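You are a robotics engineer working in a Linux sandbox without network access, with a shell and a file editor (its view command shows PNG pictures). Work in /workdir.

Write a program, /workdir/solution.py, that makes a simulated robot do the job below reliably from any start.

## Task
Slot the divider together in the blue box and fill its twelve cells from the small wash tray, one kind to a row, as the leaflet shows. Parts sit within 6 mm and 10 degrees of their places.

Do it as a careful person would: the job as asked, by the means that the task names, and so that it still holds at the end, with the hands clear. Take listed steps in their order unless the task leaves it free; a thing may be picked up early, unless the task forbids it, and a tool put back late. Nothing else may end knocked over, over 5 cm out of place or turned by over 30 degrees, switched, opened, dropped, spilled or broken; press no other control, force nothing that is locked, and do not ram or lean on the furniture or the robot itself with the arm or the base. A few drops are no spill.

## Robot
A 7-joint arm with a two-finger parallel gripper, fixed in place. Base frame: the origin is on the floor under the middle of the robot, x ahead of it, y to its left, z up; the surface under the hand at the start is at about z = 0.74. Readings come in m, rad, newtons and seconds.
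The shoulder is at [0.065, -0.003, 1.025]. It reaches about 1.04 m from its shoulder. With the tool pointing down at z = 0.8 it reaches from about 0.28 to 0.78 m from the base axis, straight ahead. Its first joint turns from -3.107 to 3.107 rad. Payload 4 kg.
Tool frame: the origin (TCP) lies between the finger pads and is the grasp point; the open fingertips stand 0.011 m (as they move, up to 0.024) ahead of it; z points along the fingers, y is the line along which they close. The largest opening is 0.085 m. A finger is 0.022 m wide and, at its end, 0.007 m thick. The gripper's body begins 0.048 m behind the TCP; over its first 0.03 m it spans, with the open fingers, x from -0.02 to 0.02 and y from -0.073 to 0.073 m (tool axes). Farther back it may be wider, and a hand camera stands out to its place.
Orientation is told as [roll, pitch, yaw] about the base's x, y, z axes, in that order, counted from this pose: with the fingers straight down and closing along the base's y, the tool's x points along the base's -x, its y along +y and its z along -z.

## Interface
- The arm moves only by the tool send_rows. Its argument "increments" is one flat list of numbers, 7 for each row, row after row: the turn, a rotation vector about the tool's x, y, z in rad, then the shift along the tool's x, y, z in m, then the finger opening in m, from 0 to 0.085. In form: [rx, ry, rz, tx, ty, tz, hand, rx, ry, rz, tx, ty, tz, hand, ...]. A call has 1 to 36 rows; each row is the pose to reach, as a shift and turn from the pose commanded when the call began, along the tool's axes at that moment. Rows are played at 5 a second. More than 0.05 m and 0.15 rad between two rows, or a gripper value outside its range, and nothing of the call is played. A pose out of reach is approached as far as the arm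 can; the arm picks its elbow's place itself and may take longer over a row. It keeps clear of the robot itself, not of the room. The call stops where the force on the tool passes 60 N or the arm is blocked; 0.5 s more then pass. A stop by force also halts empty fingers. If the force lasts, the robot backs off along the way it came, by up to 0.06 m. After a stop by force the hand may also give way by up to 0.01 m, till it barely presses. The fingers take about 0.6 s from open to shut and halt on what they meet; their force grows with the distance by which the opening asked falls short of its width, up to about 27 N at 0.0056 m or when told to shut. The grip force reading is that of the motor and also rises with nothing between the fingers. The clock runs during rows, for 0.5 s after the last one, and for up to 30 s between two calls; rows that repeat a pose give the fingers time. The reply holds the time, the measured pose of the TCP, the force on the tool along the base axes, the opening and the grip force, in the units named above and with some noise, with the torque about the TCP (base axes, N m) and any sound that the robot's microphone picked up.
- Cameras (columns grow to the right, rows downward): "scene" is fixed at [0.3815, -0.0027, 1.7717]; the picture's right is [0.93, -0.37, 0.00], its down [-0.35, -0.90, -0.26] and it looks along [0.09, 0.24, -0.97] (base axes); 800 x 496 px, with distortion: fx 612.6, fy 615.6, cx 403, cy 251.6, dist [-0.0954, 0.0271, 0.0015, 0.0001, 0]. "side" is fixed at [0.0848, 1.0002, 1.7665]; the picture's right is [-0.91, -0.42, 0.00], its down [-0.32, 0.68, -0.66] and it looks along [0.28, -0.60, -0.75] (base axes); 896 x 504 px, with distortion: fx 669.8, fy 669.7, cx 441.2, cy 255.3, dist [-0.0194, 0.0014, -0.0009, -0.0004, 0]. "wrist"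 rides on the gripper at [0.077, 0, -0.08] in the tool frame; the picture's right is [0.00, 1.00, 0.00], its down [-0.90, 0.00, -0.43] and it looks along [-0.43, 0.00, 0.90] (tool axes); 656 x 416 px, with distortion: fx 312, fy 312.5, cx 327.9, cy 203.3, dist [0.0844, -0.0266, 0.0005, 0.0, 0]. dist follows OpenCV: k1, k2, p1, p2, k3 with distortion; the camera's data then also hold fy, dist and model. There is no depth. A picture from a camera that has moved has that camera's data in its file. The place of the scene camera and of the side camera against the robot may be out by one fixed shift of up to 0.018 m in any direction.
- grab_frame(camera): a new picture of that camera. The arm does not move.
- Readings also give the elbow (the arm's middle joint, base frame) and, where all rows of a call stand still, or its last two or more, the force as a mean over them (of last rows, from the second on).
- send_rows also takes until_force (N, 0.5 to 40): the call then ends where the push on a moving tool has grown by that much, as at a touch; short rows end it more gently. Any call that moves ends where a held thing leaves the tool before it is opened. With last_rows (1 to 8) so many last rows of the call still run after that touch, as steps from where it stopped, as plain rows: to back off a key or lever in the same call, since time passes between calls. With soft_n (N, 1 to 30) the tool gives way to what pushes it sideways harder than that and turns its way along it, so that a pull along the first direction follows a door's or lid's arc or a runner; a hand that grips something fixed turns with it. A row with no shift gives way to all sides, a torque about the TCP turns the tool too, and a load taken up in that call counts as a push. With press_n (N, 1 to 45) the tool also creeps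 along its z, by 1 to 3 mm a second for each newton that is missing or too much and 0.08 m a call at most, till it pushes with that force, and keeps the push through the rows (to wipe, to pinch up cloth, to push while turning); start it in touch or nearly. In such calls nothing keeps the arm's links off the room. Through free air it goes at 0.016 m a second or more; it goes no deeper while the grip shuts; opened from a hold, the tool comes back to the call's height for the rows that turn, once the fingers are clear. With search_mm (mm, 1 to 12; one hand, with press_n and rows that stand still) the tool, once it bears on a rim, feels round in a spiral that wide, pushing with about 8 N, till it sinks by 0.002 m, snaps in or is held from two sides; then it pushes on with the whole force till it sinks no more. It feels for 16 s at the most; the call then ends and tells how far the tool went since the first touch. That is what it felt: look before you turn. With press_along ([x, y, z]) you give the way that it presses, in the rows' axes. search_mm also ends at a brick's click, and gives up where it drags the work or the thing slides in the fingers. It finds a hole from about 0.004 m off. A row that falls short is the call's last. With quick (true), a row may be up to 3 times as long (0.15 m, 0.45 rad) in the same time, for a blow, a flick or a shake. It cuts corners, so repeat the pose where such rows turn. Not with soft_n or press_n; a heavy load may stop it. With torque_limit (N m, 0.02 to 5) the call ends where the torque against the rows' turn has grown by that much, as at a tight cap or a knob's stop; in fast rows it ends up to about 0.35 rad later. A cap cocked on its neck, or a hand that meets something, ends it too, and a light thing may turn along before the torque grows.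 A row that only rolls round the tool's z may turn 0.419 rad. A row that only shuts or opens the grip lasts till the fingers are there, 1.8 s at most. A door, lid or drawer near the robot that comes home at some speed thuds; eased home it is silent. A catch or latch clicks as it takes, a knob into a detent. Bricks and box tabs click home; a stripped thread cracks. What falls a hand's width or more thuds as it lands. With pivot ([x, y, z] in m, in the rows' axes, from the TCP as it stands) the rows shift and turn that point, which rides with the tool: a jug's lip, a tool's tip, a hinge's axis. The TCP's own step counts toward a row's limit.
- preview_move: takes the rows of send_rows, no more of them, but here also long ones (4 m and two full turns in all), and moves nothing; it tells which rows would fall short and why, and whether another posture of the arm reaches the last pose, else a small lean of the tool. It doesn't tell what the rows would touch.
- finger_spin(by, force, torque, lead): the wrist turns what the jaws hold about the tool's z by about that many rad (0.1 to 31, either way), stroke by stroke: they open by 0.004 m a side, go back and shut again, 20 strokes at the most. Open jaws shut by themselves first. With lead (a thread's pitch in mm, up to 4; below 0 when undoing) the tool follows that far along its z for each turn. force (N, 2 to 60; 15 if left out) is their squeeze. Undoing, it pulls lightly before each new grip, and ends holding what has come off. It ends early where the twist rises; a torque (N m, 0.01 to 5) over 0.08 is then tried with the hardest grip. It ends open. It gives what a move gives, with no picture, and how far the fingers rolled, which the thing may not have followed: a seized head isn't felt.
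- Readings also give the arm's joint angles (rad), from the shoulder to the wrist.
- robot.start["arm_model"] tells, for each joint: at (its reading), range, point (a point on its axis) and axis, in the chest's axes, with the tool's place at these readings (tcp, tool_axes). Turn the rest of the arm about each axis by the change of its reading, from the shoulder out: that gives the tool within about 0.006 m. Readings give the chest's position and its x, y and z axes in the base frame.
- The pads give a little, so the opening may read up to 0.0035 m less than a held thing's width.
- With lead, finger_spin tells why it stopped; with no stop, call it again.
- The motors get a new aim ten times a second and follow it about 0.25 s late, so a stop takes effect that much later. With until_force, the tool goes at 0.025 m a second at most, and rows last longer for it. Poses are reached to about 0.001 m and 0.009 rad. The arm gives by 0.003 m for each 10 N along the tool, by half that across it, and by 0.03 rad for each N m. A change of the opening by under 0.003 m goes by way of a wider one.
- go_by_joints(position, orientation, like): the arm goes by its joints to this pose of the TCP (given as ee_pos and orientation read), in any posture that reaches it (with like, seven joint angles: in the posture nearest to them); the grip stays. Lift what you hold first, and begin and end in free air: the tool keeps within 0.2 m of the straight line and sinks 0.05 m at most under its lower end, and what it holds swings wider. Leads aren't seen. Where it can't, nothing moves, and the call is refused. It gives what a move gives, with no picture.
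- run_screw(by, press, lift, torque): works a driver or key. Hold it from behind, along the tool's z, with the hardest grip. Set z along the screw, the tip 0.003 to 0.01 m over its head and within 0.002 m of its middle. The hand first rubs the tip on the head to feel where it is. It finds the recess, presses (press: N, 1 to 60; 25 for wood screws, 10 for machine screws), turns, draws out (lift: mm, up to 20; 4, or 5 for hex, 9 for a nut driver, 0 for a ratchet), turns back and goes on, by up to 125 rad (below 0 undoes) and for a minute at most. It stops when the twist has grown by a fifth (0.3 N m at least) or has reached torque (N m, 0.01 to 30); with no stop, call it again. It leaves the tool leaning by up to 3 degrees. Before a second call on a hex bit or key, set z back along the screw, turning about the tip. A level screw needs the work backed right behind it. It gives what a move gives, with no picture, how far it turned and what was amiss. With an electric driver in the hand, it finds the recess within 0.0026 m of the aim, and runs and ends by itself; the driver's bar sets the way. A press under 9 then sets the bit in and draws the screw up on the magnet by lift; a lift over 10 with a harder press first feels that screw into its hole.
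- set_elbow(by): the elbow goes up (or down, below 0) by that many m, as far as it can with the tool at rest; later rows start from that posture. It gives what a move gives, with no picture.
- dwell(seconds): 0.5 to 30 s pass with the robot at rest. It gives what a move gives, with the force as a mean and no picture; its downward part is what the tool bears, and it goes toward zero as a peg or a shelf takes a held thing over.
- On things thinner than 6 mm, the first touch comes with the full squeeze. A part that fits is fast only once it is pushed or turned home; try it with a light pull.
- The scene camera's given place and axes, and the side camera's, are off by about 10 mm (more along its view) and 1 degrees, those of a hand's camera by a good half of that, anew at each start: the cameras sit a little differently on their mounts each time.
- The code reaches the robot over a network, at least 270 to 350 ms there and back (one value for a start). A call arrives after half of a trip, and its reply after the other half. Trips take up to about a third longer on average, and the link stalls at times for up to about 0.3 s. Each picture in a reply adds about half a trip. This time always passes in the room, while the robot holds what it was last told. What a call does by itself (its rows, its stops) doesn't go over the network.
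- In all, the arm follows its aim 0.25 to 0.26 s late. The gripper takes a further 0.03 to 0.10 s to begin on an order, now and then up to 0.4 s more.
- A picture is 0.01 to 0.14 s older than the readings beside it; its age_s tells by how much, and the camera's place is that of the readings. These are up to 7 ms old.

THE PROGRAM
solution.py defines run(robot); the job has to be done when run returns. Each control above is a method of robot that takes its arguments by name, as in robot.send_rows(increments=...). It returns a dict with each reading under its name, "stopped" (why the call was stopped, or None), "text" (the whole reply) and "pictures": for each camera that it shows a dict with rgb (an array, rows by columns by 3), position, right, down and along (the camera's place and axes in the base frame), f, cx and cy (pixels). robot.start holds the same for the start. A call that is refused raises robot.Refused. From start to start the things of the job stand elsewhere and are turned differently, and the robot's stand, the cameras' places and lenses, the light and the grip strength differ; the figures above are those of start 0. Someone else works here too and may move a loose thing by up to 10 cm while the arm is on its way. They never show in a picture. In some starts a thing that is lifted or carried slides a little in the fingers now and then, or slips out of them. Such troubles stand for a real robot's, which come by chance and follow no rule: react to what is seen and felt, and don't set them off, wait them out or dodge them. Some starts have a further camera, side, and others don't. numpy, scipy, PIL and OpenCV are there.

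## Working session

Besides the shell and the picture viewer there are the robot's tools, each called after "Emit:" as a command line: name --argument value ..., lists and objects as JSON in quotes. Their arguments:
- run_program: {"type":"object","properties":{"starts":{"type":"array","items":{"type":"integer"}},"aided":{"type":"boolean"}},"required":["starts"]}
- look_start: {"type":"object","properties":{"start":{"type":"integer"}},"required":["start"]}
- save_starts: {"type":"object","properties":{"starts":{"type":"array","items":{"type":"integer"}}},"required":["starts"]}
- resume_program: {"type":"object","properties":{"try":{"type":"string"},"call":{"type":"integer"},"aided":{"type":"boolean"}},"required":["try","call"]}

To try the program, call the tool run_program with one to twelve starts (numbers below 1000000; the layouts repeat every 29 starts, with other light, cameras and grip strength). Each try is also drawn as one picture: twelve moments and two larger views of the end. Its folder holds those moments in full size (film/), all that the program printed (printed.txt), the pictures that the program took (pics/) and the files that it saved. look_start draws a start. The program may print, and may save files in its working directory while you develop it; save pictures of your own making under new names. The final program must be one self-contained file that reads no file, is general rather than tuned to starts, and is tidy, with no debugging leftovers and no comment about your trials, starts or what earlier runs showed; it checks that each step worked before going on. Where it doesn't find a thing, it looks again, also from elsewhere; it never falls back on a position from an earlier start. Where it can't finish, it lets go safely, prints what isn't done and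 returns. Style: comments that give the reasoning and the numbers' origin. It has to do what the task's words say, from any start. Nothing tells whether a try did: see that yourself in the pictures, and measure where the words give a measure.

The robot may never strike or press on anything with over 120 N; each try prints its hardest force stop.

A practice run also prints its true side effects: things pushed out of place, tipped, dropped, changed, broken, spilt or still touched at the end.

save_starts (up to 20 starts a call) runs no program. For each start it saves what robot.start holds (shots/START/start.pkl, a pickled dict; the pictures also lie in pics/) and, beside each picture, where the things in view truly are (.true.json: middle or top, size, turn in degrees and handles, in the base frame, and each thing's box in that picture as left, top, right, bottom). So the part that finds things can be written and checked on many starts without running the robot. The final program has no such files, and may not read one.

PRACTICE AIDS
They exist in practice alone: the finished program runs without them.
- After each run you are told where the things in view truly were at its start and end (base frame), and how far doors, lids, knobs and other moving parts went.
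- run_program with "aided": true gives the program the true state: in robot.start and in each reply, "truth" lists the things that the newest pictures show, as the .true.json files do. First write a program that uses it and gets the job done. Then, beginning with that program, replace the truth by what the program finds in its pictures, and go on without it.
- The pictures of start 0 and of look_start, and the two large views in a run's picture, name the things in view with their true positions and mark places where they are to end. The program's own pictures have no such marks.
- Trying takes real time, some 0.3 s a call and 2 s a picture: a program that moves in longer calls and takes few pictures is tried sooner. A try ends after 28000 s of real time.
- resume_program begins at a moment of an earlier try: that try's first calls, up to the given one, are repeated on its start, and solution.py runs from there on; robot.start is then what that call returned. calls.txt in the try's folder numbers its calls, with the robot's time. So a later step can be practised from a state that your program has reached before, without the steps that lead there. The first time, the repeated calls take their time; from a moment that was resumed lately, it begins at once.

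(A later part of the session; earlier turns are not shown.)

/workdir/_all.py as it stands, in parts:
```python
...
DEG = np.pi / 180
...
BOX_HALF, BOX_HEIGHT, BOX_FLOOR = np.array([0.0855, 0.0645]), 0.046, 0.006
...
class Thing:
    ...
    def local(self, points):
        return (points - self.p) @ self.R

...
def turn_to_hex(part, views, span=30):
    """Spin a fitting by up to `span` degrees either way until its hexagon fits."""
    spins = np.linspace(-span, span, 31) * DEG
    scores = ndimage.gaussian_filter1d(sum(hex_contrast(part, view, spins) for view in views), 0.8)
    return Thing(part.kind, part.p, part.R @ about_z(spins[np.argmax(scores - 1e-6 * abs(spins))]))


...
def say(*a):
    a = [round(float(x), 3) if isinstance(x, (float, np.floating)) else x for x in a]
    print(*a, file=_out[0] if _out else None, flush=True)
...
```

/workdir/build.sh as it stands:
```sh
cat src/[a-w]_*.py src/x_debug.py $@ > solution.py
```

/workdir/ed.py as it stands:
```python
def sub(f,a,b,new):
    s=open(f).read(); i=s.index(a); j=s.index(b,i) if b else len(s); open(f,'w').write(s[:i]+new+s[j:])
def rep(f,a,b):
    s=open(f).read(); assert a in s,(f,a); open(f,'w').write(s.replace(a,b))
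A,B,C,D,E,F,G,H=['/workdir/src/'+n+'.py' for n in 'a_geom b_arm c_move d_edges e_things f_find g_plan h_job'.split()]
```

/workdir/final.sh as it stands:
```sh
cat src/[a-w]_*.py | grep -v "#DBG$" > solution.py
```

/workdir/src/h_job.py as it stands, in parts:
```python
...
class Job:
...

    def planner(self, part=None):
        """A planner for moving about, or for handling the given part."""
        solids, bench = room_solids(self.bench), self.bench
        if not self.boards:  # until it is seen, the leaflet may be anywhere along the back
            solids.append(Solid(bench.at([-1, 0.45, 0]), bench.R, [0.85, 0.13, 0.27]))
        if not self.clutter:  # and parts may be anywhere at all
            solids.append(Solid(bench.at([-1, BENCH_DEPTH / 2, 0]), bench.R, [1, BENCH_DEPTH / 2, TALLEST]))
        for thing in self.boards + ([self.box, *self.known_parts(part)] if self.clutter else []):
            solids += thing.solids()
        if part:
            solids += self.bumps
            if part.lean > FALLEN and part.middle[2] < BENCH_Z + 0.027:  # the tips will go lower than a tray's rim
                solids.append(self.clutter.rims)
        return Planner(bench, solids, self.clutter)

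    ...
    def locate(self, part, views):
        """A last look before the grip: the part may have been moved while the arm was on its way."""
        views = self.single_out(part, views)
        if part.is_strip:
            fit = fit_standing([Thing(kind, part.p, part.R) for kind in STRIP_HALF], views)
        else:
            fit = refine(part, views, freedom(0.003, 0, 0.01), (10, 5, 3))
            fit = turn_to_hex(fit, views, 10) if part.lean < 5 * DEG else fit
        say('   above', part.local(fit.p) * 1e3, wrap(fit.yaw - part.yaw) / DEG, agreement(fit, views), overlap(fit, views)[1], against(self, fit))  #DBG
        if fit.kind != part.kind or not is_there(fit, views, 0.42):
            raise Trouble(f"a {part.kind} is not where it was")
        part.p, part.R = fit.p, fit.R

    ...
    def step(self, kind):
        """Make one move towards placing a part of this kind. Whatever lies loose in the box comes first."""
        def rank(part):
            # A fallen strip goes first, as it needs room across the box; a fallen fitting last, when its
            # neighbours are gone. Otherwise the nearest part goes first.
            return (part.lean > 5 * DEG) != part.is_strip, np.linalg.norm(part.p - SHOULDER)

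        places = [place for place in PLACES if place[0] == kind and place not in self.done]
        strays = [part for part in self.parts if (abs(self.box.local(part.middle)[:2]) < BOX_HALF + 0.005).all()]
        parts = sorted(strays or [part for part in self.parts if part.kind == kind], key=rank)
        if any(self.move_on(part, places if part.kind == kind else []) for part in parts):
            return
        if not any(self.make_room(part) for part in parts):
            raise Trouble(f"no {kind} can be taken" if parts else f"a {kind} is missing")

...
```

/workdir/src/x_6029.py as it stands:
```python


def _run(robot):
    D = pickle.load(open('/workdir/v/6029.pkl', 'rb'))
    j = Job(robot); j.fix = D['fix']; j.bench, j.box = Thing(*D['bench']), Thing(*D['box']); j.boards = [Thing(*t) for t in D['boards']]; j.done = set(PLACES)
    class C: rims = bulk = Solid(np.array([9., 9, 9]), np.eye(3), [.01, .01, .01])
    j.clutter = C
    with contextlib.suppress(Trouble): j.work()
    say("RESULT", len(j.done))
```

Emit:
resume_program --try "053_start6029" --call 1076 --aided true

```text
start 6029: the program ran to its end; ended at 2576 s after 138 calls; force stops 0; side effects: none; picture: runs/054_start6029/film.png
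truly, at the start (base frame, m): blue divider box middle [0.446, 0.458, 0.763], turned -51.0 degrees; long divider strip middle [0.25, 0.606, 0.771], turned -32.0 degrees; long divider strip middle [0.229, 0.574, 0.771], turned -32.0 degrees; short divider strip middle [0.209, 0.541, 0.771], turned -32.0 degrees; short divider strip middle [0.189, 0.509, 0.771], turned -32.0 degrees; short divider strip middle [0.168, 0.477, 0.771], turned -32.0 degrees; brass hose tail middle [0.358, 0.267, 0.77], turned -169.0 degrees; brass hose tail middle [0.295, 0.424, 0.77], turned -25.0 degrees; brass hose tail middle [0.708, 0.168, 0.77], turned -134.0 degrees; brass hose tail middle [0.446, 0.17, 0.77], turned -93.0 degrees; red capped nipple middle [0.372, 0.37, 0.769], turned 56.0 degrees; red capped nipple middle [0.77, 0.216, 0.769], turned 79.0 degrees; red capped nipple middle [0.568, 0.06, 0.769], turned -46.0 degrees; red capped nipple middle [0.668, 0.266, 0.775], turned 147.0 degrees; green collared coupling middle [0.778, 0.333, 0.768], turned -95.0 degrees; green collared coupling middle [0.676, 0.112, 0.768], turned 177.0 degrees
truly, at the end (base frame, m): blue divider box middle [0.448, 0.459, 0.763], turned -51.0 degrees; long divider strip middle [0.464, 0.472, 0.765], turned -52.0 degrees; long divider strip middle [0.431, 0.446, 0.765], turned -52.0 degrees; short divider strip middle [0.421, 0.492, 0.765], turned -141.0 degrees; short divider strip middle [0.447, 0.459, 0.765], turned -141.0 degrees; short divider strip middle [0.473, 0.426, 0.765], turned -141.0 degrees; brass hose tail middle [0.493, 0.468, 0.776], turned -171.0 degrees; brass hose tail middle [0.442, 0.535, 0.776], turned 8.0 degrees; brass hose tail middle [0.52, 0.436, 0.776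], turned 128.0 degrees; brass hose tail middle [0.467, 0.502, 0.776], turned -112.0 degrees; red capped nipple middle [0.434, 0.475, 0.775], turned 69.0 degrees; red capped nipple middle [0.486, 0.411, 0.775], turned -118.0 degrees; red capped nipple middle [0.458, 0.445, 0.775], turned -170.0 degrees; red capped nipple middle [0.408, 0.507, 0.775], turned -172.0 degrees; green collared coupling middle [0.456, 0.385, 0.774], turned -50.0 degrees; green collared coupling middle [0.376, 0.482, 0.774], turned -171.0 degrees
a part does not sit as it should; looking again
```

```bash
cd /workdir && sh final.sh; d=$(ls -d runs/054*); echo $d; grep -v "   play\|   pic" $d/out.txt | cut -c1-150 | tail -70
```

```text
runs/054_start6029
   seated? ('hose tail', 0.063, 0.042, 0) [-0.89 -0.13  0.  ] -0.772 0.786 T[-0.8  0.9  0. ] -0.1 tilt 0
   seated? ('red nipple', -0.063, 0, 0) [ 0.49 -1.47  0.  ] -1.325 0.82 T[-0.5  0.1  0. ] -0.6 tilt 0
   seated? ('red nipple', 0.063, 0, 0) [-0.17 -0.    0.  ] -9.796 0.78 T[-1.   1.2  0. ] -2.1 tilt 0
   seated? ('hose tail', -0.063, 0.042, 0) [-1.03  0.67  0.  ] -0.277 0.711 T[-1.   0.9  0. ] 0.4 tilt 0
   seated? ('hose tail', -0.021, 0.042, 0) [-0.79  0.2   0.  ] -1.007 0.762 T[0.  0.6 0. ] -0.3 tilt 0
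   seated? ('green coupling', -0.063, -0.042, 0) [-0.57 -0.09  0.  ] 0.205 0.711 T[-0.9  0.5 -0.5] -0.1 tilt 0
   seated? ('red nipple', 0.021, 0, 0) [-5.26 -0.72  0.  ] 2.465 0.727 T[-1.   1.5  0. ] 1.1 tilt 0
   seated? ('green coupling', 0.021, -0.042, 0) [-0.12  0.31  0.  ] -2.246 0.782 T?
   seated? ('green coupling', -0.021, -0.042, 0) [-1.72 -0.08  0.  ] 5.068 0.724 T?
   seated? ('hose tail', 0.021, 0.042, 0) [-1.07 -0.86  0.  ] 0.353 0.812 T[-0.7  1.4  0. ] 0.0 tilt 0
TROUBLE a part does not sit as it should
   box [-0.8  -0.14  0.  ] 0.014 0.623 T[ 10.8 -13.7   0. ] -0.4 tilt 0
   box [-0.02 -0.62  0.  ] 0.012 0.978 T[-1.2  1.1  0. ] -0.2 tilt 0
   box [ 0.57 -0.35  0.  ] 0.016 0.977 T[-1.1  0.4  0. ] -0.2 tilt 0
   box [0.65 0.64 0.  ] -0.092 0.955 T[-0.2  0.3  0. ] -0.3 tilt 0
box [447.03 459.69 740.  ] -51.332 fix [ 3.11  2.73 -1.75  6.1   0.27  2.05] [0.96 0.97 0.85]
   seated? ('green coupling', 0.063, -0.042, 0) [0.1  1.73 0.  ] 1.677 0.816 T[-1.   0.3 -0.5] 0.3 tilt 0
   seated? ('red nipple', -0.021, 0, 0) [ 0.58 -0.54  0.  ] 1.266 0.664 T[-0.2  0.3  0. ] 0.9 tilt 0
   seated? ('hose tail', 0.063, 0.042, 0) [-0.1   0.09  0.  ] -1.431 0.809 T[-0.8  0.9  0. ] -0.8 tilt 0
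   seated? ('red nipple', -0.063, 0, 0) [ 1.3  -1.24  0.  ] -2.259 0.809 T[-0.5  0.1  0. ] -1.6 tilt 0
   seated? ('hose tail', -0.063, 0.042, 0) [-0.09  0.89  0.  ] -0.155 0.73 T[-0.9  0.8  0. ] 0.5 tilt 0
   seated? ('hose tail', -0.021, 0.042, 0) [-0.09  0.26  0.  ] -1.013 0.742 T[-0.2  0.6  0. ] -0.3 tilt 0
   seated? ('green coupling', -0.063, -0.042, 0) [0.26 0.18 0.  ] 1.445 0.758 T[-0.8  0.5 -0.5] 1.1 tilt 0
   seated? ('red nipple', 0.021, 0, 0) [-4.31 -0.58  0.  ] 0.593 0.709 T[-1.   1.3  0. ] -0.7 tilt 0
   seated? ('green coupling', 0.021, -0.042, 0) [0.65 0.45 0.  ] -0.568 0.797 T?
   seated? ('green coupling', -0.021, -0.042, 0) [-1.09 -0.02  0.  ] 3.52 0.725 T?
   seated? ('hose tail', 0.021, 0.042, 0) [-0.32 -0.72  0.  ] -0.424 0.829 T[-0.8  1.3  0. ] -0.8 tilt 0
      try fit_near red nipple [0.49 0.41 0.74] 0.148 [0.81 0.4 ]
SURVEY done 16 parts {'red nipple': 1} []
== red nipple [0.49 0.41 0.74] 0
   inspect [0.49 0.41 0.74] 0.0 0.646 0.613 T[-0.5  0.3 -1.6] 0.5 tilt 0
   plan pitch -12 0.043 via None
   above [-0.11 -0.25  0.  ] 7.101 0.707 0.637 T[-0.7  0.3 -1.6] 7.6 tilt 0
   hold [0. 0. 0.] 0.622 T[ 0.3  0.6 -1.4] 6.8 tilt 0 T[ 0.3  0.6 -1.4] 6.8 tilt 0
   box [ 0.56 -0.18  0.  ] 0.022 0.95 T[-0.8  0.1  0. ] -0.3 tilt 0
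   box [-0.11  0.38  0.  ] 0.02 0.984 T[-0.5  0.5  0. ] -0.3 tilt 0
   seated? ('red nipple', 0.063, 0, 0) [-2.39  0.29  0.  ] -30.176 0.672 T[-0.4  1.3  0. ] -23.5 tilt 0
   box [-0.86 -0.11  0.  ] 0.023 0.976 T[-1.2  1.1  0. ] -0.3 tilt 0
   box [ 0.49 -0.09  0.  ] -0.008 0.977 T[-0.9  0.6  0. ] -0.3 tilt 0
   box [0.62 0.41 0.  ] -0.04 0.982 T[-0.2  0.4  0. ] -0.3 tilt 0
   seated? ('green coupling', 0.063, -0.042, 0) [-0.52  1.36  0.  ] 0.926 0.859 T[-0.9  0.2 -0.5] -0.4 tilt 0
   seated? ('red nipple', -0.021, 0, 0) [-0.15 -0.83  0.  ] -0.905 0.68 T[-0.1  0.4  0. ] -1.2 tilt 0
   seated? ('hose tail', 0.063, 0.042, 0) [-0.71 -0.2   0.  ] -1.447 0.874 T[-0.7  0.9  0. ] -0.8 tilt 0
   seated? ('red nipple', -0.063, 0, 0) [ 0.56 -1.52  0.  ] -0.357 0.823 T[-0.4  0.2  0. ] 0.3 tilt 0
   seated? ('red nipple', 0.063, 0, 0) [-2.5  0.1  0. ] -6.705 0.808 T[-0.3  1.2  0. ] -0.0 tilt 0
   seated? ('hose tail', -0.063, 0.042, 0) [-0.86  0.64  0.  ] -0.783 0.77 T[-0.9  0.9  0. ] -0.1 tilt 0
   seated? ('hose tail', -0.021, 0.042, 0) [-0.73  0.07  0.  ] -0.886 0.793 T[0.  0.6 0. ] -0.2 tilt 0
   seated? ('green coupling', -0.063, -0.042, 0) [-0.6  -0.16  0.  ] 1.371 0.778 T[-0.9  0.7 -0.5] 1.1 tilt 0
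   seated? ('red nipple', 0.021, 0, 0) [-5.03 -0.95  0.  ] 0.935 0.736 T[-1.   1.3  0. ] -0.4 tilt 0
   seated? ('green coupling', 0.021, -0.042, 0) [-0.1  0.1  0. ] -1.361 0.809 T?
   seated? ('green coupling', -0.021, -0.042, 0) [-1.69 -0.2   0.  ] 4.916 0.756 T?
   seated? ('hose tail', 0.021, 0.042, 0) [-1.01 -0.95  0.  ] 0.014 0.851 T[-0.7  1.4  0. ] -0.3 tilt 0
   box [-0.97 -0.16  0.  ] 0.09 0.983 T[-0.9  1.   0. ] -0.2 tilt 0
   box [ 0.44 -0.2   0.  ] -0.044 0.977 T[-0.8  0.6  0. ] -0.3 tilt 0
   box [0.63 0.22 0.  ] -0.052 0.978 T[-0.3  0.2  0. ] -0.3 tilt 0
   seated? ('green coupling', 0.063, -0.042, 0) [-0.49  1.6   0.  ] 0.68 0.894 T[-0.7  0.2 -0.5] -0.6 tilt 0
   seated? ('red nipple', -0.021, 0, 0) [-0.15 -0.68  0.  ] 1.266 0.691 T[-0.   0.3  0. ] 0.9 tilt 0
   seated? ('hose tail', 0.063, 0.042, 0) [-0.59  0.01  0.  ] -1.369 0.82 T[-0.5  0.8  0. ] -0.7 tilt 0
   seated? ('red nipple', -0.063, 0, 0) [ 0.54 -1.37  0.  ] -0.295 0.849 T[-0.4  0.1  0. ] 0.4 tilt 0
   seated? ('red nipple', 0.063, 0, 0) [-2.46  0.26  0.  ] -6.325 0.785 T[-0.2  1.1  0. ] 0.4 tilt 0
   seated? ('hose tail', -0.063, 0.042, 0) [-0.9   0.79  0.  ] -0.499 0.759 T[-0.8  0.9  0. ] 0.2 tilt 0
   seated? ('hose tail', -0.021, 0.042, 0) [-0.71  0.24  0.  ] -0.021 0.797 T[0.1 0.6 0. ] 0.7 tilt 0
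   seated? ('green coupling', -0.063, -0.042, 0) [-0.56 -0.1   0.  ] 1.959 0.769 T[-0.8  0.5 -0.5] 1.6 tilt 0
   seated? ('red nipple', 0.021, 0, 0) [-5.03 -0.76  0.  ] 1.246 0.742 T[-0.9  1.3  0. ] -0.1 tilt 0
   seated? ('green coupling', 0.021, -0.042, 0) [-0.05  0.33  0.  ] -1.253 0.834 T?
   seated? ('green coupling', -0.021, -0.042, 0) [-1.69 -0.12  0.  ] 4.866 0.782 T?
   seated? ('hose tail', 0.021, 0.042, 0) [-1.02 -0.76  0.  ] 0.296 0.876 T[-0.6  1.4  0. ] -0.0 tilt 0
FINAL 15 worst mm/yaw/tilt [3.97 7.   0.  ]
RESULT 17
cpu 60.517
```

```bash
cd /workdir && grep -n -A14 "def locate" src/h_job.py && cat > e11.py <<'E'
from ed import *
rep(H,'''            fit = turn_to_hex(fit, views, 10) if part.lean < 5 * DEG else fit
''','''            if part.lean < 5 * DEG and not self.is_in_box(part):  # one view shows too little of a hexagon in a cell
                fit = turn_to_hex(fit, views, 10)
''')
rep(H,'''    def planner(self, part=None):
''','''    def is_in_box(self, part):
        return (abs(self.box.local(part.middle)[:2]) < BOX_HALF + 0.005).all()

    def planner(self, part=None):
''')
rep(H,'''        strays = [part for part in self.parts if (abs(self.box.local(part.middle)[:2]) < BOX_HALF + 0.005).all()]
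''','''        strays = [part for part in self.parts if self.is_in_box(part)]
''')
E
./py e11.py; sh build.sh src/x_6029.py; python -c "import solution"
```

```text
285:    def locate(self, part, views):
286-        """A last look before the grip: the part may have been moved while the arm was on its way."""
287-        views = self.single_out(part, views)
288-        if part.is_strip:
289-            fit = fit_standing([Thing(kind, part.p, part.R) for kind in STRIP_HALF], views)
290-        else:
291-            fit = refine(part, views, freedom(0.003, 0, 0.01), (10, 5, 3))
292-            fit = turn_to_hex(fit, views, 10) if part.lean < 5 * DEG else fit
293-        say('   above', part.local(fit.p) * 1e3, wrap(fit.yaw - part.yaw) / DEG, agreement(fit, views), overlap(fit, views)[1], against(self, fit))  #DBG
294-        if fit.kind != part.kind or not is_there(fit, views, 0.42):
295-            raise Trouble(f"a {part.kind} is not where it was")
296-        part.p, part.R = fit.p, fit.R
297-
298-    def reach_for(self, part, held, opening):
299-        """Bring the open fingers down around the part. Returns the pose that was aimed at."""
```

Emit:
resume_program --try "053_start6029" --call 1076 --aided true

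```text
start 6029: the program ran to its end; ended at 2403 s after 64 calls; force stops 0; side effects: none; picture: runs/055_start6029/film.png
truly, at the start (base frame, m): blue divider box middle [0.446, 0.458, 0.763], turned -51.0 degrees; long divider strip middle [0.25, 0.606, 0.771], turned -32.0 degrees; long divider strip middle [0.229, 0.574, 0.771], turned -32.0 degrees; short divider strip middle [0.209, 0.541, 0.771], turned -32.0 degrees; short divider strip middle [0.189, 0.509, 0.771], turned -32.0 degrees; short divider strip middle [0.168, 0.477, 0.771], turned -32.0 degrees; brass hose tail middle [0.358, 0.267, 0.77], turned -169.0 degrees; brass hose tail middle [0.295, 0.424, 0.77], turned -25.0 degrees; brass hose tail middle [0.708, 0.168, 0.77], turned -134.0 degrees; brass hose tail middle [0.446, 0.17, 0.77], turned -93.0 degrees; red capped nipple middle [0.372, 0.37, 0.769], turned 56.0 degrees; red capped nipple middle [0.77, 0.216, 0.769], turned 79.0 degrees; red capped nipple middle [0.568, 0.06, 0.769], turned -46.0 degrees; red capped nipple middle [0.668, 0.266, 0.775], turned 147.0 degrees; green collared coupling middle [0.778, 0.333, 0.768], turned -95.0 degrees; green collared coupling middle [0.676, 0.112, 0.768], turned 177.0 degrees
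truly, at the end (base frame, m): blue divider box middle [0.448, 0.459, 0.763], turned -51.0 degrees; long divider strip middle [0.464, 0.472, 0.765], turned -52.0 degrees; long divider strip middle [0.431, 0.446, 0.765], turned -52.0 degrees; short divider strip middle [0.421, 0.492, 0.765], turned -141.0 degrees; short divider strip middle [0.447, 0.459, 0.765], turned -141.0 degrees; short divider strip middle [0.473, 0.426, 0.765], turned -141.0 degrees; brass hose tail middle [0.493, 0.468, 0.776], turned -171.0 degrees; brass hose tail middle [0.442, 0.535, 0.776], turned 8.0 degrees; brass hose tail middle [0.52, 0.436, 0.776], turned 128.0 degrees; brass hose tail middle [0.467, 0.502, 0.776], turned -112.0 degrees; red capped nipple middle [0.434, 0.475, 0.775], turned 69.0 degrees; red capped nipple middle [0.485, 0.412, 0.775], turned -172.0 degrees; red capped nipple middle [0.458, 0.445, 0.775], turned -170.0 degrees; red capped nipple middle [0.408, 0.507, 0.775], turned -172.0 degrees; green collared coupling middle [0.456, 0.385, 0.774], turned -50.0 degrees; green collared coupling middle [0.376, 0.482, 0.774], turned -171.0 degrees
```

```bash
cd /workdir && sh final.sh; ./py lint.py | grep -v " top$"; d=$(ls -d runs/055*); echo $d; grep -v "   play\|   pic\|seated\|   box" $d/out.txt | cut -c1-150 | tail -30
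```

```text
unused ['run', '_']
self attrs undefined {'mean'}
long [] words []
runs/055_start6029
box [447.29 459.66 740.  ] -51.341 fix [ 3.11  2.73 -1.75  6.1   0.27  2.05] [0.81 0.97 0.93]
      try fit_near red nipple [0.48 0.42 0.74] 0.845 [0.83 0.44]
SURVEY done 16 parts {'red nipple': 1} []
== red nipple [0.48 0.42 0.74] 1
   inspect [0.48 0.41 0.74] 0.0 0.756 0.812 T[-0.1  0.3 -1.4] 0.7 tilt 0
   plan pitch 0 0.043 via None
   above [-0.55 -0.09  0.  ] -0.226 0.812 0.766 T[-0.5  0.7 -1.4] 0.5 tilt 0
   hold [0. 0. 0.] 0.558 T[ 1.   0.6 -1.5] 1.0 tilt 0 T[ 1.   0.6 -1.5] 1.0 tilt 0
FINAL 15 worst mm/yaw/tilt [3.97 1.   0.  ]
RESULT 17
cpu 24.457
```

```bash
cd /workdir && cp solution.py old/solution_056.py && md5sum solution.py && grep -c "DBG\|pickle\|say(" solution.py
```

```text
c442811acd73a64bfc98d9dd2b2f41dd  solution.py
0
```

Emit:
run_program --starts '[6030,6031,6032,6033,6034,6035,6036,6037,6038,6039,6058]'

```text
start 6030: the program ran to its end; ended at 846 s after 444 calls; force stops 0; side effects: none; picture: runs/056_start6030/film.png
truly, at the start (base frame, m): blue divider box middle [0.448, 0.393, 0.763], turned -46.0 degrees; long divider strip middle [0.311, 0.581, 0.771], turned -41.0 degrees; long divider strip middle [0.286, 0.552, 0.771], turned -41.0 degrees; short divider strip middle [0.261, 0.524, 0.771], turned -41.0 degrees; short divider strip middle [0.237, 0.495, 0.771], turned -41.0 degrees; short divider strip middle [0.212, 0.466, 0.771], turned -41.0 degrees; brass hose tail middle [0.591, 0.195, 0.776], turned 161.0 degrees; brass hose tail middle [0.264, 0.335, 0.77], turned 169.0 degrees; brass hose tail middle [0.632, 0.005, 0.77], turned -14.0 degrees; brass hose tail middle [0.399, 0.243, 0.77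], turned -48.0 degrees; red capped nipple middle [0.341, 0.311, 0.769], turned -69.0 degrees; red capped nipple middle [0.715, 0.282, 0.769], turned -58.0 degrees; red capped nipple middle [0.519, 0.282, 0.769], turned 9.0 degrees; red capped nipple middle [0.788, 0.167, 0.769], turned -49.0 degrees; green collared coupling middle [0.694, 0.115, 0.768], turned -105.0 degrees; green collared coupling middle [0.789, 0.33, 0.768], turned 105.0 degrees
truly, at the end (base frame, m): blue divider box middle [0.447, 0.394, 0.763], turned -46.0 degrees; long divider strip middle [0.462, 0.409, 0.765], turned -45.0 degrees; long divider strip middle [0.432, 0.379, 0.765], turned -46.0 degrees; short divider strip middle [0.477, 0.364, 0.765], turned -136.0 degrees; short divider strip middle [0.417, 0.424, 0.765], turned -136.0 degrees; short divider strip middle [0.447, 0.394, 0.765], turned -136.0 degrees; brass hose tail middle [0.432, 0.469, 0.776], turned -166.0 degrees; brass hose tail middle [0.491, 0.408, 0.776], turned -165.0 degrees; brass hose tail middle [0.521, 0.379, 0.776], turned 134.0 degrees; brass hose tail middle [0.463, 0.439, 0.776], turned 14.0 degrees; red capped nipple middle [0.431, 0.409, 0.775], turned -46.0 degrees; red capped nipple middle [0.49, 0.348, 0.775], turned -106.0 degrees; red capped nipple middle [0.461, 0.378, 0.775], turned 14.0 degrees; red capped nipple middle [0.407, 0.438, 0.775], turned -46.0 degrees; green collared coupling middle [0.375, 0.409, 0.774], turned -106.0 degrees; green collared coupling middle [0.459, 0.321, 0.774], turned 15.0 degrees
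The divider and all twelve fittings were seen in their places.

start 6031: the program ran to its end; ended at 802 s after 409 calls; force stops 0; side effects: none; picture: runs/056_start6031/film.png
truly, at the start (base frame, m): blue divider box middle [0.418, 0.406, 0.763], turned 131.0 degrees; long divider strip middle [0.298, 0.565, 0.771], turned -54.0 degrees; long divider strip middle [0.267, 0.543, 0.771], turned -54.0 degrees; short divider strip middle [0.236, 0.521, 0.771], turned -54.0 degrees; short divider strip middle [0.205, 0.499, 0.771], turned -54.0 degrees; short divider strip middle [0.174, 0.476, 0.771], turned -54.0 degrees; brass hose tail middle [0.297, 0.315, 0.77], turned -3.0 degrees; brass hose tail middle [0.696, 0.345, 0.77], turned 88.0 degrees; brass hose tail middle [0.567, -0.02, 0.77], turned 116.0 degrees; brass hose tail middle [0.656, 0.059, 0.77], turned -33.0 degrees; red capped nipple middle [0.788, 0.346, 0.769], turned -46.0 degrees; red capped nipple middle [0.468, 0.076, 0.769], turned -173.0 degrees; red capped nipple middle [0.388, 0.274, 0.769], turned -124.0 degrees; red capped nipple middle [0.386, 0.124, 0.769], turned 88.0 degrees; green collared coupling middle [0.733, 0.117, 0.768], turned -169.0 degrees; green collared coupling middle [0.591, 0.272, 0.774], turned 160.0 degrees
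truly, at the end (base frame, m): blue divider box middle [0.417, 0.404, 0.763], turned 131.0 degrees; long divider strip middle [0.433, 0.418, 0.765], turned -48.0 degrees; long divider strip middle [0.402, 0.39, 0.765], turned -49.0 degrees; short divider strip middle [0.389, 0.436, 0.765], turned -139.0 degrees; short divider strip middle [0.417, 0.405, 0.765], turned -139.0 degrees; short divider strip middle [0.445, 0.372, 0.765], turned -139.0 degrees; brass hose tail middle [0.463, 0.415, 0.776], turned 11.0 degrees; brass hose tail middle [0.49, 0.386, 0.776], turned 131.0 degrees; brass hose tail middle [0.437, 0.448, 0.776], turned -169.0 degrees; brass hose tail middle [0.408, 0.478, 0.776], turned 11.0 degrees; red capped nipple middle [0.458, 0.357, 0.775], turned -109.0 degrees; red capped nipple middle [0.431, 0.387, 0.775], turned -169.0 degrees; red capped nipple middle [0.375, 0.451, 0.775], turned -169.0 degrees; red capped nipple middle [0.403, 0.419, 0.775], turned 132.0 degrees; green collared coupling middle [0.345, 0.424, 0.774], turned 70.0 degrees; green collared coupling middle [0.427, 0.329, 0.774], turned -109.0 degrees
The divider and all twelve fittings were seen in their places.

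start 6032: the program ran to its end; ended at 1039 s after 512 calls; force stops 0; side effects: none; picture: runs/056_start6032/film.png
truly, at the start (base frame, m): blue divider box middle [0.471, 0.244, 0.763], turned -40.0 degrees; long divider strip middle [0.379, 0.502, 0.771], turned -63.0 degrees; long divider strip middle [0.346, 0.484, 0.771], turned -63.0 degrees; short divider strip middle [0.312, 0.467, 0.771], turned -63.0 degrees; short divider strip middle [0.278, 0.45, 0.771], turned -63.0 degrees; short divider strip middle [0.244, 0.432, 0.771], turned -63.0 degrees; brass hose tail middle [0.609, 0.318, 0.77], turned 135.0 degrees; brass hose tail middle [0.465, 0.061, 0.77], turned -98.0 degrees; brass hose tail middle [0.866, 0.233, 0.77], turned 135.0 degrees; brass hose tail middle [0.512, 0.021, 0.77], turned 107.0 degrees; red capped nipple middle [0.583, -0.057, 0.769], turned 97.0 degrees; red capped nipple middle [0.426, 0.126, 0.769], turned -97.0 degrees; red capped nipple middle [0.299, 0.254, 0.769], turned 78.0 degrees; red capped nipple middle [0.736, 0.137, 0.775], turned 146.0 degrees; green collared coupling middle [0.771, 0.005, 0.768], turned -80.0 degrees; green collared coupling middle [0.547, 0.332, 0.768], turned 98.0 degrees
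truly, at the end (base frame, m): blue divider box middle [0.471, 0.243, 0.763], turned -40.0 degrees; long divider strip middle [0.484, 0.26, 0.765], turned 140.0 degrees; long divider strip middle [0.457, 0.227, 0.765], turned 140.0 degrees; short divider strip middle [0.502, 0.216, 0.765], turned -130.0 degrees; short divider strip middle [0.471, 0.244, 0.765], turned -130.0 degrees; short divider strip middle [0.438, 0.271, 0.765], turned -130.0 degrees; brass hose tail middle [0.546, 0.235, 0.776], turned 141.0 degrees; brass hose tail middle [0.481, 0.29, 0.776], turned -41.0 degrees; brass hose tail middle [0.45, 0.317, 0.776], turned 79.0 degrees; brass hose tail middle [0.514, 0.261, 0.776], turned 139.0 degrees; red capped nipple middle [0.421, 0.284, 0.775], turned 79.0 degrees; red capped nipple middle [0.486, 0.23, 0.775], turned -100.0 degrees; red capped nipple middle [0.455, 0.258, 0.775], turned 79.0 degrees; red capped nipple middle [0.518, 0.202, 0.775], turned 140.0 degrees; green collared coupling middle [0.395, 0.252, 0.774], turned -160.0 degrees; green collared coupling middle [0.46, 0.198, 0.774], turned 139.0 degrees
a short strip slipped from the fingers; looking again
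the fingers missed a green coupling; looking again
The divider and all twelve fittings were seen in their places.

start 6033: the program ran to its end; ended at 912 s after 450 calls; force stops 0; side effects: none; picture: runs/056_start6033/film.png
truly, at the start (base frame, m): blue divider box middle [0.453, 0.478, 0.763], turned 44.0 degrees; long divider strip middle [0.393, 0.641, 0.771], turned -66.0 degrees; long divider strip middle [0.359, 0.626, 0.771], turned -66.0 degrees; short divider strip middle [0.324, 0.61, 0.771], turned -66.0 degrees; short divider strip middle [0.289, 0.595, 0.771], turned -66.0 degrees; short divider strip middle [0.254, 0.579, 0.771], turned -66.0 degrees; brass hose tail middle [0.761, 0.184, 0.77], turned 17.0 degrees; brass hose tail middle [0.538, 0.378, 0.77], turned 16.0 degrees; brass hose tail middle [0.474, 0.257, 0.77], turned -62.0 degrees; brass hose tail middle [0.888, 0.277, 0.77], turned 83.0 degrees; red capped nipple middle [0.705, 0.122, 0.769], turned -127.0 degrees; red capped nipple middle [0.581, 0.156, 0.769], turned 110.0 degrees; red capped nipple middle [0.538, 0.196, 0.769], turned 18.0 degrees; red capped nipple middle [0.852, 0.371, 0.769], turned 54.0 degrees; green collared coupling middle [0.697, 0.225, 0.774], turned -176.0 degrees; green collared coupling middle [0.604, 0.425, 0.768], turned -78.0 degrees
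truly, at the end (base frame, m): blue divider box middle [0.453, 0.477, 0.763], turned 45.0 degrees; long divider strip middle [0.439, 0.492, 0.765], turned -136.0 degrees; long divider strip middle [0.468, 0.462, 0.765], turned -135.0 degrees; short divider strip middle [0.483, 0.507, 0.765], turned -45.0 degrees; short divider strip middle [0.453, 0.477, 0.765], turned -45.0 degrees; short divider strip middle [0.423, 0.448, 0.765], turned -45.0 degrees; brass hose tail middle [0.379, 0.462, 0.776], turned -15.0 degrees; brass hose tail middle [0.439, 0.523, 0.776], turned 45.0 degrees; brass hose tail middle [0.468, 0.551, 0.776], turned -14.0 degrees; brass hose tail middle [0.408, 0.494, 0.776], turned -135.0 degrees; red capped nipple middle [0.409, 0.432, 0.775], turned -136.0 degrees; red capped nipple middle [0.439, 0.461, 0.775], turned 164.0 degrees; red capped nipple middle [0.467, 0.491, 0.775], turned 46.0 degrees; red capped nipple middle [0.498, 0.522, 0.775], turned 45.0 degrees; green collared coupling middle [0.528, 0.492, 0.774], turned 164.0 degrees; green collared coupling middle [0.498, 0.463, 0.774], turned -135.0 degrees
the fingers missed a green coupling; looking again
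The divider and all twelve fittings were seen in their places.

start 6034: the program ran to its end; ended at 982 s after 489 calls; force stops 0; side effects: none; picture: runs/056_start6034/film.png
truly, at the start (base frame, m): blue divider box middle [0.47, 0.443, 0.763], turned -43.0 degrees; long divider strip middle [0.293, 0.636, 0.771], turned -55.0 degrees; long divider strip middle [0.261, 0.615, 0.771], turned -55.0 degrees; short divider strip middle [0.23, 0.593, 0.771], turned -55.0 degrees; short divider strip middle [0.199, 0.571, 0.771], turned -55.0 degrees; short divider strip middle [0.168, 0.549, 0.771], turned -55.0 degrees; brass hose tail middle [0.418, 0.343, 0.77], turned 160.0 degrees; brass hose tail middle [0.52, 0.088, 0.77], turned -82.0 degrees; brass hose tail middle [0.776, 0.278, 0.77], turned -96.0 degrees; brass hose tail middle [0.477, 0.228, 0.776], turned 164.0 degrees; red capped nipple middle [0.362, 0.265, 0.769], turned -20.0 degrees; red capped nipple middle [0.629, 0.304, 0.775], turned 150.0 degrees; red capped nipple middle [0.563, 0.05, 0.769], turned -127.0 degrees; red capped nipple middle [0.634, 0.098, 0.769], turned 113.0 degrees; green collared coupling middle [0.752, 0.412, 0.768], turned -47.0 degrees; green collared coupling middle [0.591, 0.342, 0.774], turned 160.0 degrees
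truly, at the end (base frame, m): blue divider box middle [0.467, 0.446, 0.763], turned -43.0 degrees; long divider strip middle [0.452, 0.43, 0.765], turned 137.0 degrees; long divider strip middle [0.481, 0.461, 0.765], turned 137.0 degrees; short divider strip middle [0.435, 0.475, 0.765], turned -133.0 degrees; short divider strip middle [0.498, 0.417, 0.765], turned -133.0 degrees; short divider strip middle [0.466, 0.445, 0.765], turned -133.0 degrees; brass hose tail middle [0.448, 0.519, 0.776], turned -163.0 degrees; brass hose tail middle [0.51, 0.462, 0.776], turned -38.0 degrees; brass hose tail middle [0.542, 0.434, 0.776], turned -103.0 degrees; brass hose tail middle [0.479, 0.49, 0.776], turned -162.0 degrees; red capped nipple middle [0.481, 0.431, 0.775], turned -42.0 degrees; red capped nipple middle [0.514, 0.404, 0.775], turned 138.0 degrees; red capped nipple middle [0.421, 0.487, 0.775], turned -103.0 degrees; red capped nipple middle [0.449, 0.461, 0.775], turned -43.0 degrees; green collared coupling middle [0.484, 0.373, 0.774], turned 17.0 degrees; green collared coupling middle [0.391, 0.459, 0.774], turned -163.0 degrees
a hose tail slipped from the fingers; looking again
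a red nipple slipped from the fingers; looking again
The divider and all twelve fittings were seen in their places.

start 6035: the program ran to its end; ended at 995 s after 496 calls; force stops 0; side effects: none; picture: runs/056_start6035/film.png
truly, at the start (base frame, m): blue divider box middle [0.539, 0.433, 0.763], turned -44.0 degrees; long divider strip middle [0.347, 0.631, 0.771], turned -12.0 degrees; long divider strip middle [0.339, 0.594, 0.771], turned -12.0 degrees; short divider strip middle [0.331, 0.557, 0.771], turned -12.0 degrees; short divider strip middle [0.323, 0.52, 0.771], turned -12.0 degrees; short divider strip middle [0.315, 0.483, 0.771], turned -12.0 degrees; brass hose tail middle [0.735, 0.267, 0.776], turned 32.0 degrees; brass hose tail middle [0.484, 0.24, 0.77], turned 106.0 degrees; brass hose tail middle [0.735, 0.192, 0.776], turned 141.0 degrees; brass hose tail middle [0.663, 0.019, 0.77], turned -130.0 degrees; red capped nipple middle [0.844, 0.329, 0.754], turned -52.0 degrees; red capped nipple middle [0.88, 0.306, 0.769], turned 39.0 degrees; red capped nipple middle [0.846, 0.157, 0.769], turned 165.0 degrees; red capped nipple middle [0.52, 0.3, 0.769], turned -139.0 degrees; green collared coupling middle [0.398, 0.382, 0.768], turned -147.0 degrees; green collared coupling middle [0.702, 0.066, 0.768], turned -132.0 degrees
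truly, at the end (base frame, m): blue divider box middle [0.535, 0.428, 0.763], turned -44.0 degrees; long divider strip middle [0.55, 0.443, 0.765], turned -44.0 degrees; long divider strip middle [0.521, 0.413, 0.765], turned -44.0 degrees; short divider strip middle [0.566, 0.398, 0.765], turned 46.0 degrees; short divider strip middle [0.536, 0.428, 0.765], turned 46.0 degrees; short divider strip middle [0.505, 0.457, 0.765], turned 46.0 degrees; brass hose tail middle [0.52, 0.503, 0.776], turned 75.0 degrees; brass hose tail middle [0.549, 0.472, 0.776], turned 136.0 degrees; brass hose tail middle [0.61, 0.414, 0.776], turned 136.0 degrees; brass hose tail middle [0.577, 0.446, 0.776], turned 76.0 degrees; red capped nipple middle [0.52, 0.442, 0.775], turned -104.0 degrees; red capped nipple middle [0.488, 0.47, 0.775], turned -45.0 degrees; red capped nipple middle [0.579, 0.383, 0.775], turned -44.0 degrees; red capped nipple middle [0.549, 0.413, 0.775], turned -164.0 degrees; green collared coupling middle [0.521, 0.384, 0.774], turned -165.0 degrees; green collared coupling middle [0.55, 0.355, 0.774], turned -164.0 degrees
The divider and all twelve fittings were seen in their places.

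start 6036: the program ran to its end; ended at 966 s after 476 calls; force stops 0; side effects: none; picture: runs/056_start6036/film.png
truly, at the start (base frame, m): blue divider box middle [0.424, 0.494, 0.763], turned -132.0 degrees; long divider strip middle [0.307, 0.625, 0.771], turned -74.0 degrees; long divider strip middle [0.27, 0.614, 0.771], turned -74.0 degrees; short divider strip middle [0.234, 0.603, 0.771], turned -74.0 degrees; short divider strip middle [0.197, 0.593, 0.771], turned -74.0 degrees; short divider strip middle [0.161, 0.582, 0.771], turned -74.0 degrees; brass hose tail middle [0.533, 0.45, 0.77], turned -153.0 degrees; brass hose tail middle [0.55, 0.301, 0.776], turned 157.0 degrees; brass hose tail middle [0.814, 0.282, 0.77], turned 113.0 degrees; brass hose tail middle [0.692, 0.165, 0.77], turned 9.0 degrees; red capped nipple middle [0.329, 0.382, 0.769], turned -121.0 degrees; red capped nipple middle [0.449, 0.32, 0.769], turned 168.0 degrees; red capped nipple middle [0.518, 0.379, 0.769], turned 180.0 degrees; red capped nipple middle [0.659, 0.119, 0.769], turned 132.0 degrees; green collared coupling middle [0.798, 0.379, 0.768], turned -138.0 degrees; green collared coupling middle [0.392, 0.274, 0.768], turned -80.0 degrees
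truly, at the end (base frame, m): blue divider box middle [0.423, 0.493, 0.763], turned -132.0 degrees; long divider strip middle [0.407, 0.507, 0.765], turned -132.0 degrees; long divider strip middle [0.439, 0.479, 0.765], turned -132.0 degrees; short divider strip middle [0.451, 0.524, 0.765], turned -42.0 degrees; short divider strip middle [0.423, 0.492, 0.765], turned -42.0 degrees; short divider strip middle [0.394, 0.462, 0.765], turned -42.0 degrees; brass hose tail middle [0.433, 0.568, 0.776], turned -132.0 degrees; brass hose tail middle [0.349, 0.472, 0.776], turned 167.0 degrees; brass hose tail middle [0.404, 0.537, 0.776], turned 109.0 degrees; brass hose tail middle [0.375, 0.505, 0.776], turned -132.0 degrees; red capped nipple middle [0.436, 0.508, 0.775], turned -131.0 degrees; red capped nipple middle [0.407, 0.476, 0.775], turned 168.0 degrees; red capped nipple middle [0.38, 0.444, 0.775], turned 168.0 degrees; red capped nipple middle [0.467, 0.541, 0.775], turned 167.0 degrees; green collared coupling middle [0.467, 0.481, 0.774], turned -71.0 degrees; green collared coupling middle [0.412, 0.42, 0.774], turned -12.0 degrees
a part does not sit as it should; looking again
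The divider and all twelve fittings were seen in their places.

start 6037: the program ran to its end; ended at 795 s after 406 calls; force stops 0; side effects: none; picture: runs/056_start6037/film.png
truly, at the start (base frame, m): blue divider box middle [0.507, 0.143, 0.763], turned -114.0 degrees; long divider strip middle [0.68, 0.382, 0.771], turned -75.0 degrees; long divider strip middle [0.643, 0.372, 0.771], turned -75.0 degrees; short divider strip middle [0.606, 0.362, 0.771], turned -75.0 degrees; short divider strip middle [0.569, 0.353, 0.771], turned -75.0 degrees; short divider strip middle [0.533, 0.343, 0.771], turned -75.0 degrees; brass hose tail middle [0.433, -0.094, 0.77], turned -67.0 degrees; brass hose tail middle [0.643, 0.032, 0.77], turned 45.0 degrees; brass hose tail middle [0.792, -0.224, 0.77], turned -178.0 degrees; brass hose tail middle [0.398, -0.167, 0.77], turned 132.0 degrees; red capped nipple middle [0.492, -0.285, 0.769], turned -30.0 degrees; red capped nipple middle [0.66, -0.13, 0.775], turned 105.0 degrees; red capped nipple middle [0.688, -0.242, 0.769], turned -37.0 degrees; red capped nipple middle [0.473, -0.004, 0.769], turned 37.0 degrees; green collared coupling middle [0.582, -0.29, 0.768], turned -50.0 degrees; green collared coupling middle [0.648, 0.167, 0.768], turned -86.0 degrees
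truly, at the end (base frame, m): blue divider box middle [0.506, 0.142, 0.763], turned -114.0 degrees; long divider strip middle [0.525, 0.134, 0.765], turned 65.0 degrees; long divider strip middle [0.487, 0.151, 0.765], turned -115.0 degrees; short divider strip middle [0.523, 0.181, 0.765], turned 156.0 degrees; short divider strip middle [0.505, 0.142, 0.765], turned 156.0 degrees; short divider strip middle [0.488, 0.105, 0.765], turned 156.0 degrees; brass hose tail middle [0.551, 0.146, 0.776], turned -56.0 degrees; brass hose tail middle [0.57, 0.183, 0.776], turned 64.0 degrees; brass hose tail middle [0.518, 0.068, 0.776], turned 125.0 degrees; brass hose tail middle [0.535, 0.107, 0.776], turned 126.0 degrees; red capped nipple middle [0.531, 0.198, 0.775], turned -54.0 degrees; red capped nipple middle [0.496, 0.123, 0.775], turned 125.0 degrees; red capped nipple middle [0.48, 0.083, 0.775], turned -57.0 degrees; red capped nipple middle [0.513, 0.161, 0.775], turned 66.0 degrees; green collared coupling middle [0.44, 0.103, 0.774], turned -115.0 degrees; green collared coupling middle [0.494, 0.217, 0.774], turned -54.0 degrees
The divider and all twelve fittings were seen in their places.

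start 6038: the program ran to its end; ended at 944 s after 479 calls; force stops 0; side effects: none; picture: runs/056_start6038/film.png
truly, at the start (base frame, m): blue divider box middle [0.516, 0.413, 0.763], turned -53.0 degrees; long divider strip middle [0.351, 0.602, 0.771], turned -71.0 degrees; long divider strip middle [0.315, 0.589, 0.771], turned -71.0 degrees; short divider strip middle [0.279, 0.577, 0.771], turned -71.0 degrees; short divider strip middle [0.244, 0.564, 0.771], turned -71.0 degrees; short divider strip middle [0.208, 0.552, 0.771], turned -71.0 degrees; brass hose tail middle [0.669, 0.075, 0.77], turned -123.0 degrees; brass hose tail middle [0.43, 0.311, 0.77], turned -1.0 degrees; brass hose tail middle [0.449, 0.169, 0.77], turned 46.0 degrees; brass hose tail middle [0.34, 0.305, 0.77], turned 53.0 degrees; red capped nipple middle [0.795, 0.33, 0.769], turned -67.0 degrees; red capped nipple middle [0.572, 0.035, 0.769], turned 0.0 degrees; red capped nipple middle [0.588, 0.194, 0.775], turned -51.0 degrees; red capped nipple middle [0.737, 0.16, 0.769], turned 138.0 degrees; green collared coupling middle [0.496, 0.092, 0.768], turned -175.0 degrees; green collared coupling middle [0.484, 0.279, 0.768], turned -9.0 degrees
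truly, at the end (base frame, m): blue divider box middle [0.513, 0.412, 0.763], turned -53.0 degrees; long divider strip middle [0.53, 0.425, 0.765], turned -53.0 degrees; long divider strip middle [0.496, 0.399, 0.765], turned -53.0 degrees; short divider strip middle [0.488, 0.445, 0.765], turned -143.0 degrees; short divider strip middle [0.513, 0.412, 0.765], turned -143.0 degrees; short divider strip middle [0.538, 0.379, 0.765], turned -143.0 degrees; brass hose tail middle [0.583, 0.389, 0.776], turned 67.0 degrees; brass hose tail middle [0.534, 0.454, 0.776], turned 8.0 degrees; brass hose tail middle [0.509, 0.488, 0.776], turned 127.0 degrees; brass hose tail middle [0.559, 0.42, 0.776], turned 7.0 degrees; red capped nipple middle [0.475, 0.462, 0.775], turned 7.0 degrees; red capped nipple middle [0.5, 0.427, 0.775], turned 6.0 degrees; red capped nipple middle [0.525, 0.395, 0.775], turned -52.0 degrees; red capped nipple middle [0.55, 0.364, 0.775], turned -53.0 degrees; green collared coupling middle [0.469, 0.404, 0.774], turned -173.0 degrees; green collared coupling middle [0.518, 0.336, 0.774], turned 6.0 degrees
the fingers missed a red nipple; looking again
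The divider and all twelve fittings were seen in their places.

start 6039: the program ran to its end; ended at 862 s after 415 calls; force stops 0; side effects: none; picture: runs/056_start6039/film.png
truly, at the start (base frame, m): blue divider box middle [0.565, 0.384, 0.763], turned -50.0 degrees; long divider strip middle [0.424, 0.563, 0.771], turned -46.0 degrees; long divider strip middle [0.397, 0.536, 0.771], turned -46.0 degrees; short divider strip middle [0.37, 0.51, 0.771], turned -46.0 degrees; short divider strip middle [0.343, 0.483, 0.771], turned -46.0 degrees; short divider strip middle [0.315, 0.456, 0.771], turned -46.0 degrees; brass hose tail middle [0.597, 0.087, 0.77], turned -134.0 degrees; brass hose tail middle [0.621, 0.231, 0.776], turned 157.0 degrees; brass hose tail middle [0.735, 0.192, 0.776], turned 141.0 degrees; brass hose tail middle [0.498, 0.213, 0.77], turned -25.0 degrees; red capped nipple middle [0.9, 0.299, 0.769], turned 56.0 degrees; red capped nipple middle [0.873, 0.188, 0.769], turned 22.0 degrees; red capped nipple middle [0.393, 0.387, 0.769], turned 141.0 degrees; red capped nipple middle [0.802, 0.133, 0.769], turned -144.0 degrees; green collared coupling middle [0.711, 0.025, 0.768], turned 89.0 degrees; green collared coupling middle [0.755, 0.065, 0.768], turned -113.0 degrees
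truly, at the end (base frame, m): blue divider box middle [0.564, 0.384, 0.763], turned -50.0 degrees; long divider strip middle [0.579, 0.397, 0.765], turned 130.0 degrees; long divider strip middle [0.547, 0.37, 0.765], turned 130.0 degrees; short divider strip middle [0.59, 0.352, 0.765], turned -140.0 degrees; short divider strip middle [0.563, 0.384, 0.765], turned -140.0 degrees; short divider strip middle [0.536, 0.416, 0.765], turned -140.0 degrees; brass hose tail middle [0.609, 0.396, 0.776], turned -111.0 degrees; brass hose tail middle [0.636, 0.364, 0.776], turned 130.0 degrees; brass hose tail middle [0.556, 0.459, 0.776], turned -170.0 degrees; brass hose tail middle [0.582, 0.427, 0.776], turned 9.0 degrees; red capped nipple middle [0.605, 0.338, 0.775], turned 130.0 degrees; red capped nipple middle [0.523, 0.432, 0.775], turned 10.0 degrees; red capped nipple middle [0.549, 0.399, 0.775], turned 131.0 degrees; red capped nipple middle [0.578, 0.366, 0.775], turned -170.0 degrees; green collared coupling middle [0.492, 0.404, 0.774], turned 70.0 degrees; green collared coupling middle [0.572, 0.31, 0.774], turned 71.0 degrees
The divider and all twelve fittings were seen in their places.

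start 6058: the program ran to its end; ended at 901 s after 464 calls; force stops 0; side effects: none; picture: runs/056_start6058/film.png
truly, at the start (base frame, m): blue divider box middle [0.446, 0.458, 0.763], turned -51.0 degrees; long divider strip middle [0.25, 0.606, 0.771], turned -32.0 degrees; long divider strip middle [0.229, 0.574, 0.771], turned -32.0 degrees; short divider strip middle [0.209, 0.541, 0.771], turned -32.0 degrees; short divider strip middle [0.189, 0.509, 0.771], turned -32.0 degrees; short divider strip middle [0.168, 0.477, 0.771], turned -32.0 degrees; brass hose tail middle [0.358, 0.267, 0.77], turned -169.0 degrees; brass hose tail middle [0.295, 0.424, 0.77], turned -25.0 degrees; brass hose tail middle [0.708, 0.168, 0.77], turned -134.0 degrees; brass hose tail middle [0.446, 0.17, 0.77], turned -93.0 degrees; red capped nipple middle [0.372, 0.37, 0.769], turned 56.0 degrees; red capped nipple middle [0.77, 0.216, 0.769], turned 79.0 degrees; red capped nipple middle [0.568, 0.06, 0.769], turned -46.0 degrees; red capped nipple middle [0.668, 0.266, 0.775], turned 147.0 degrees; green collared coupling middle [0.778, 0.333, 0.768], turned -95.0 degrees; green collared coupling middle [0.676, 0.112, 0.768], turned 177.0 degrees
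truly, at the end (base frame, m): blue divider box middle [0.446, 0.457, 0.763], turned -51.0 degrees; long divider strip middle [0.462, 0.47, 0.765], turned -51.0 degrees; long divider strip middle [0.43, 0.443, 0.765], turned -51.0 degrees; short divider strip middle [0.42, 0.49, 0.765], turned -141.0 degrees; short divider strip middle [0.446, 0.457, 0.765], turned -141.0 degrees; short divider strip middle [0.473, 0.424, 0.765], turned -141.0 degrees; brass hose tail middle [0.492, 0.466, 0.776], turned -171.0 degrees; brass hose tail middle [0.44, 0.531, 0.776], turned 9.0 degrees; brass hose tail middle [0.521, 0.434, 0.776], turned -110.0 degrees; brass hose tail middle [0.466, 0.499, 0.776], turned -109.0 degrees; red capped nipple middle [0.434, 0.473, 0.775], turned 69.0 degrees; red capped nipple middle [0.484, 0.41, 0.775], turned -112.0 degrees; red capped nipple middle [0.459, 0.441, 0.775], turned -171.0 degrees; red capped nipple middle [0.407, 0.504, 0.775], turned -171.0 degrees; green collared coupling middle [0.454, 0.382, 0.774], turned -50.0 degrees; green collared coupling middle [0.374, 0.478, 0.774], turned -170.0 degrees
the fingers missed a red nipple; looking again
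The divider and all twelve fittings were seen in their places.
```

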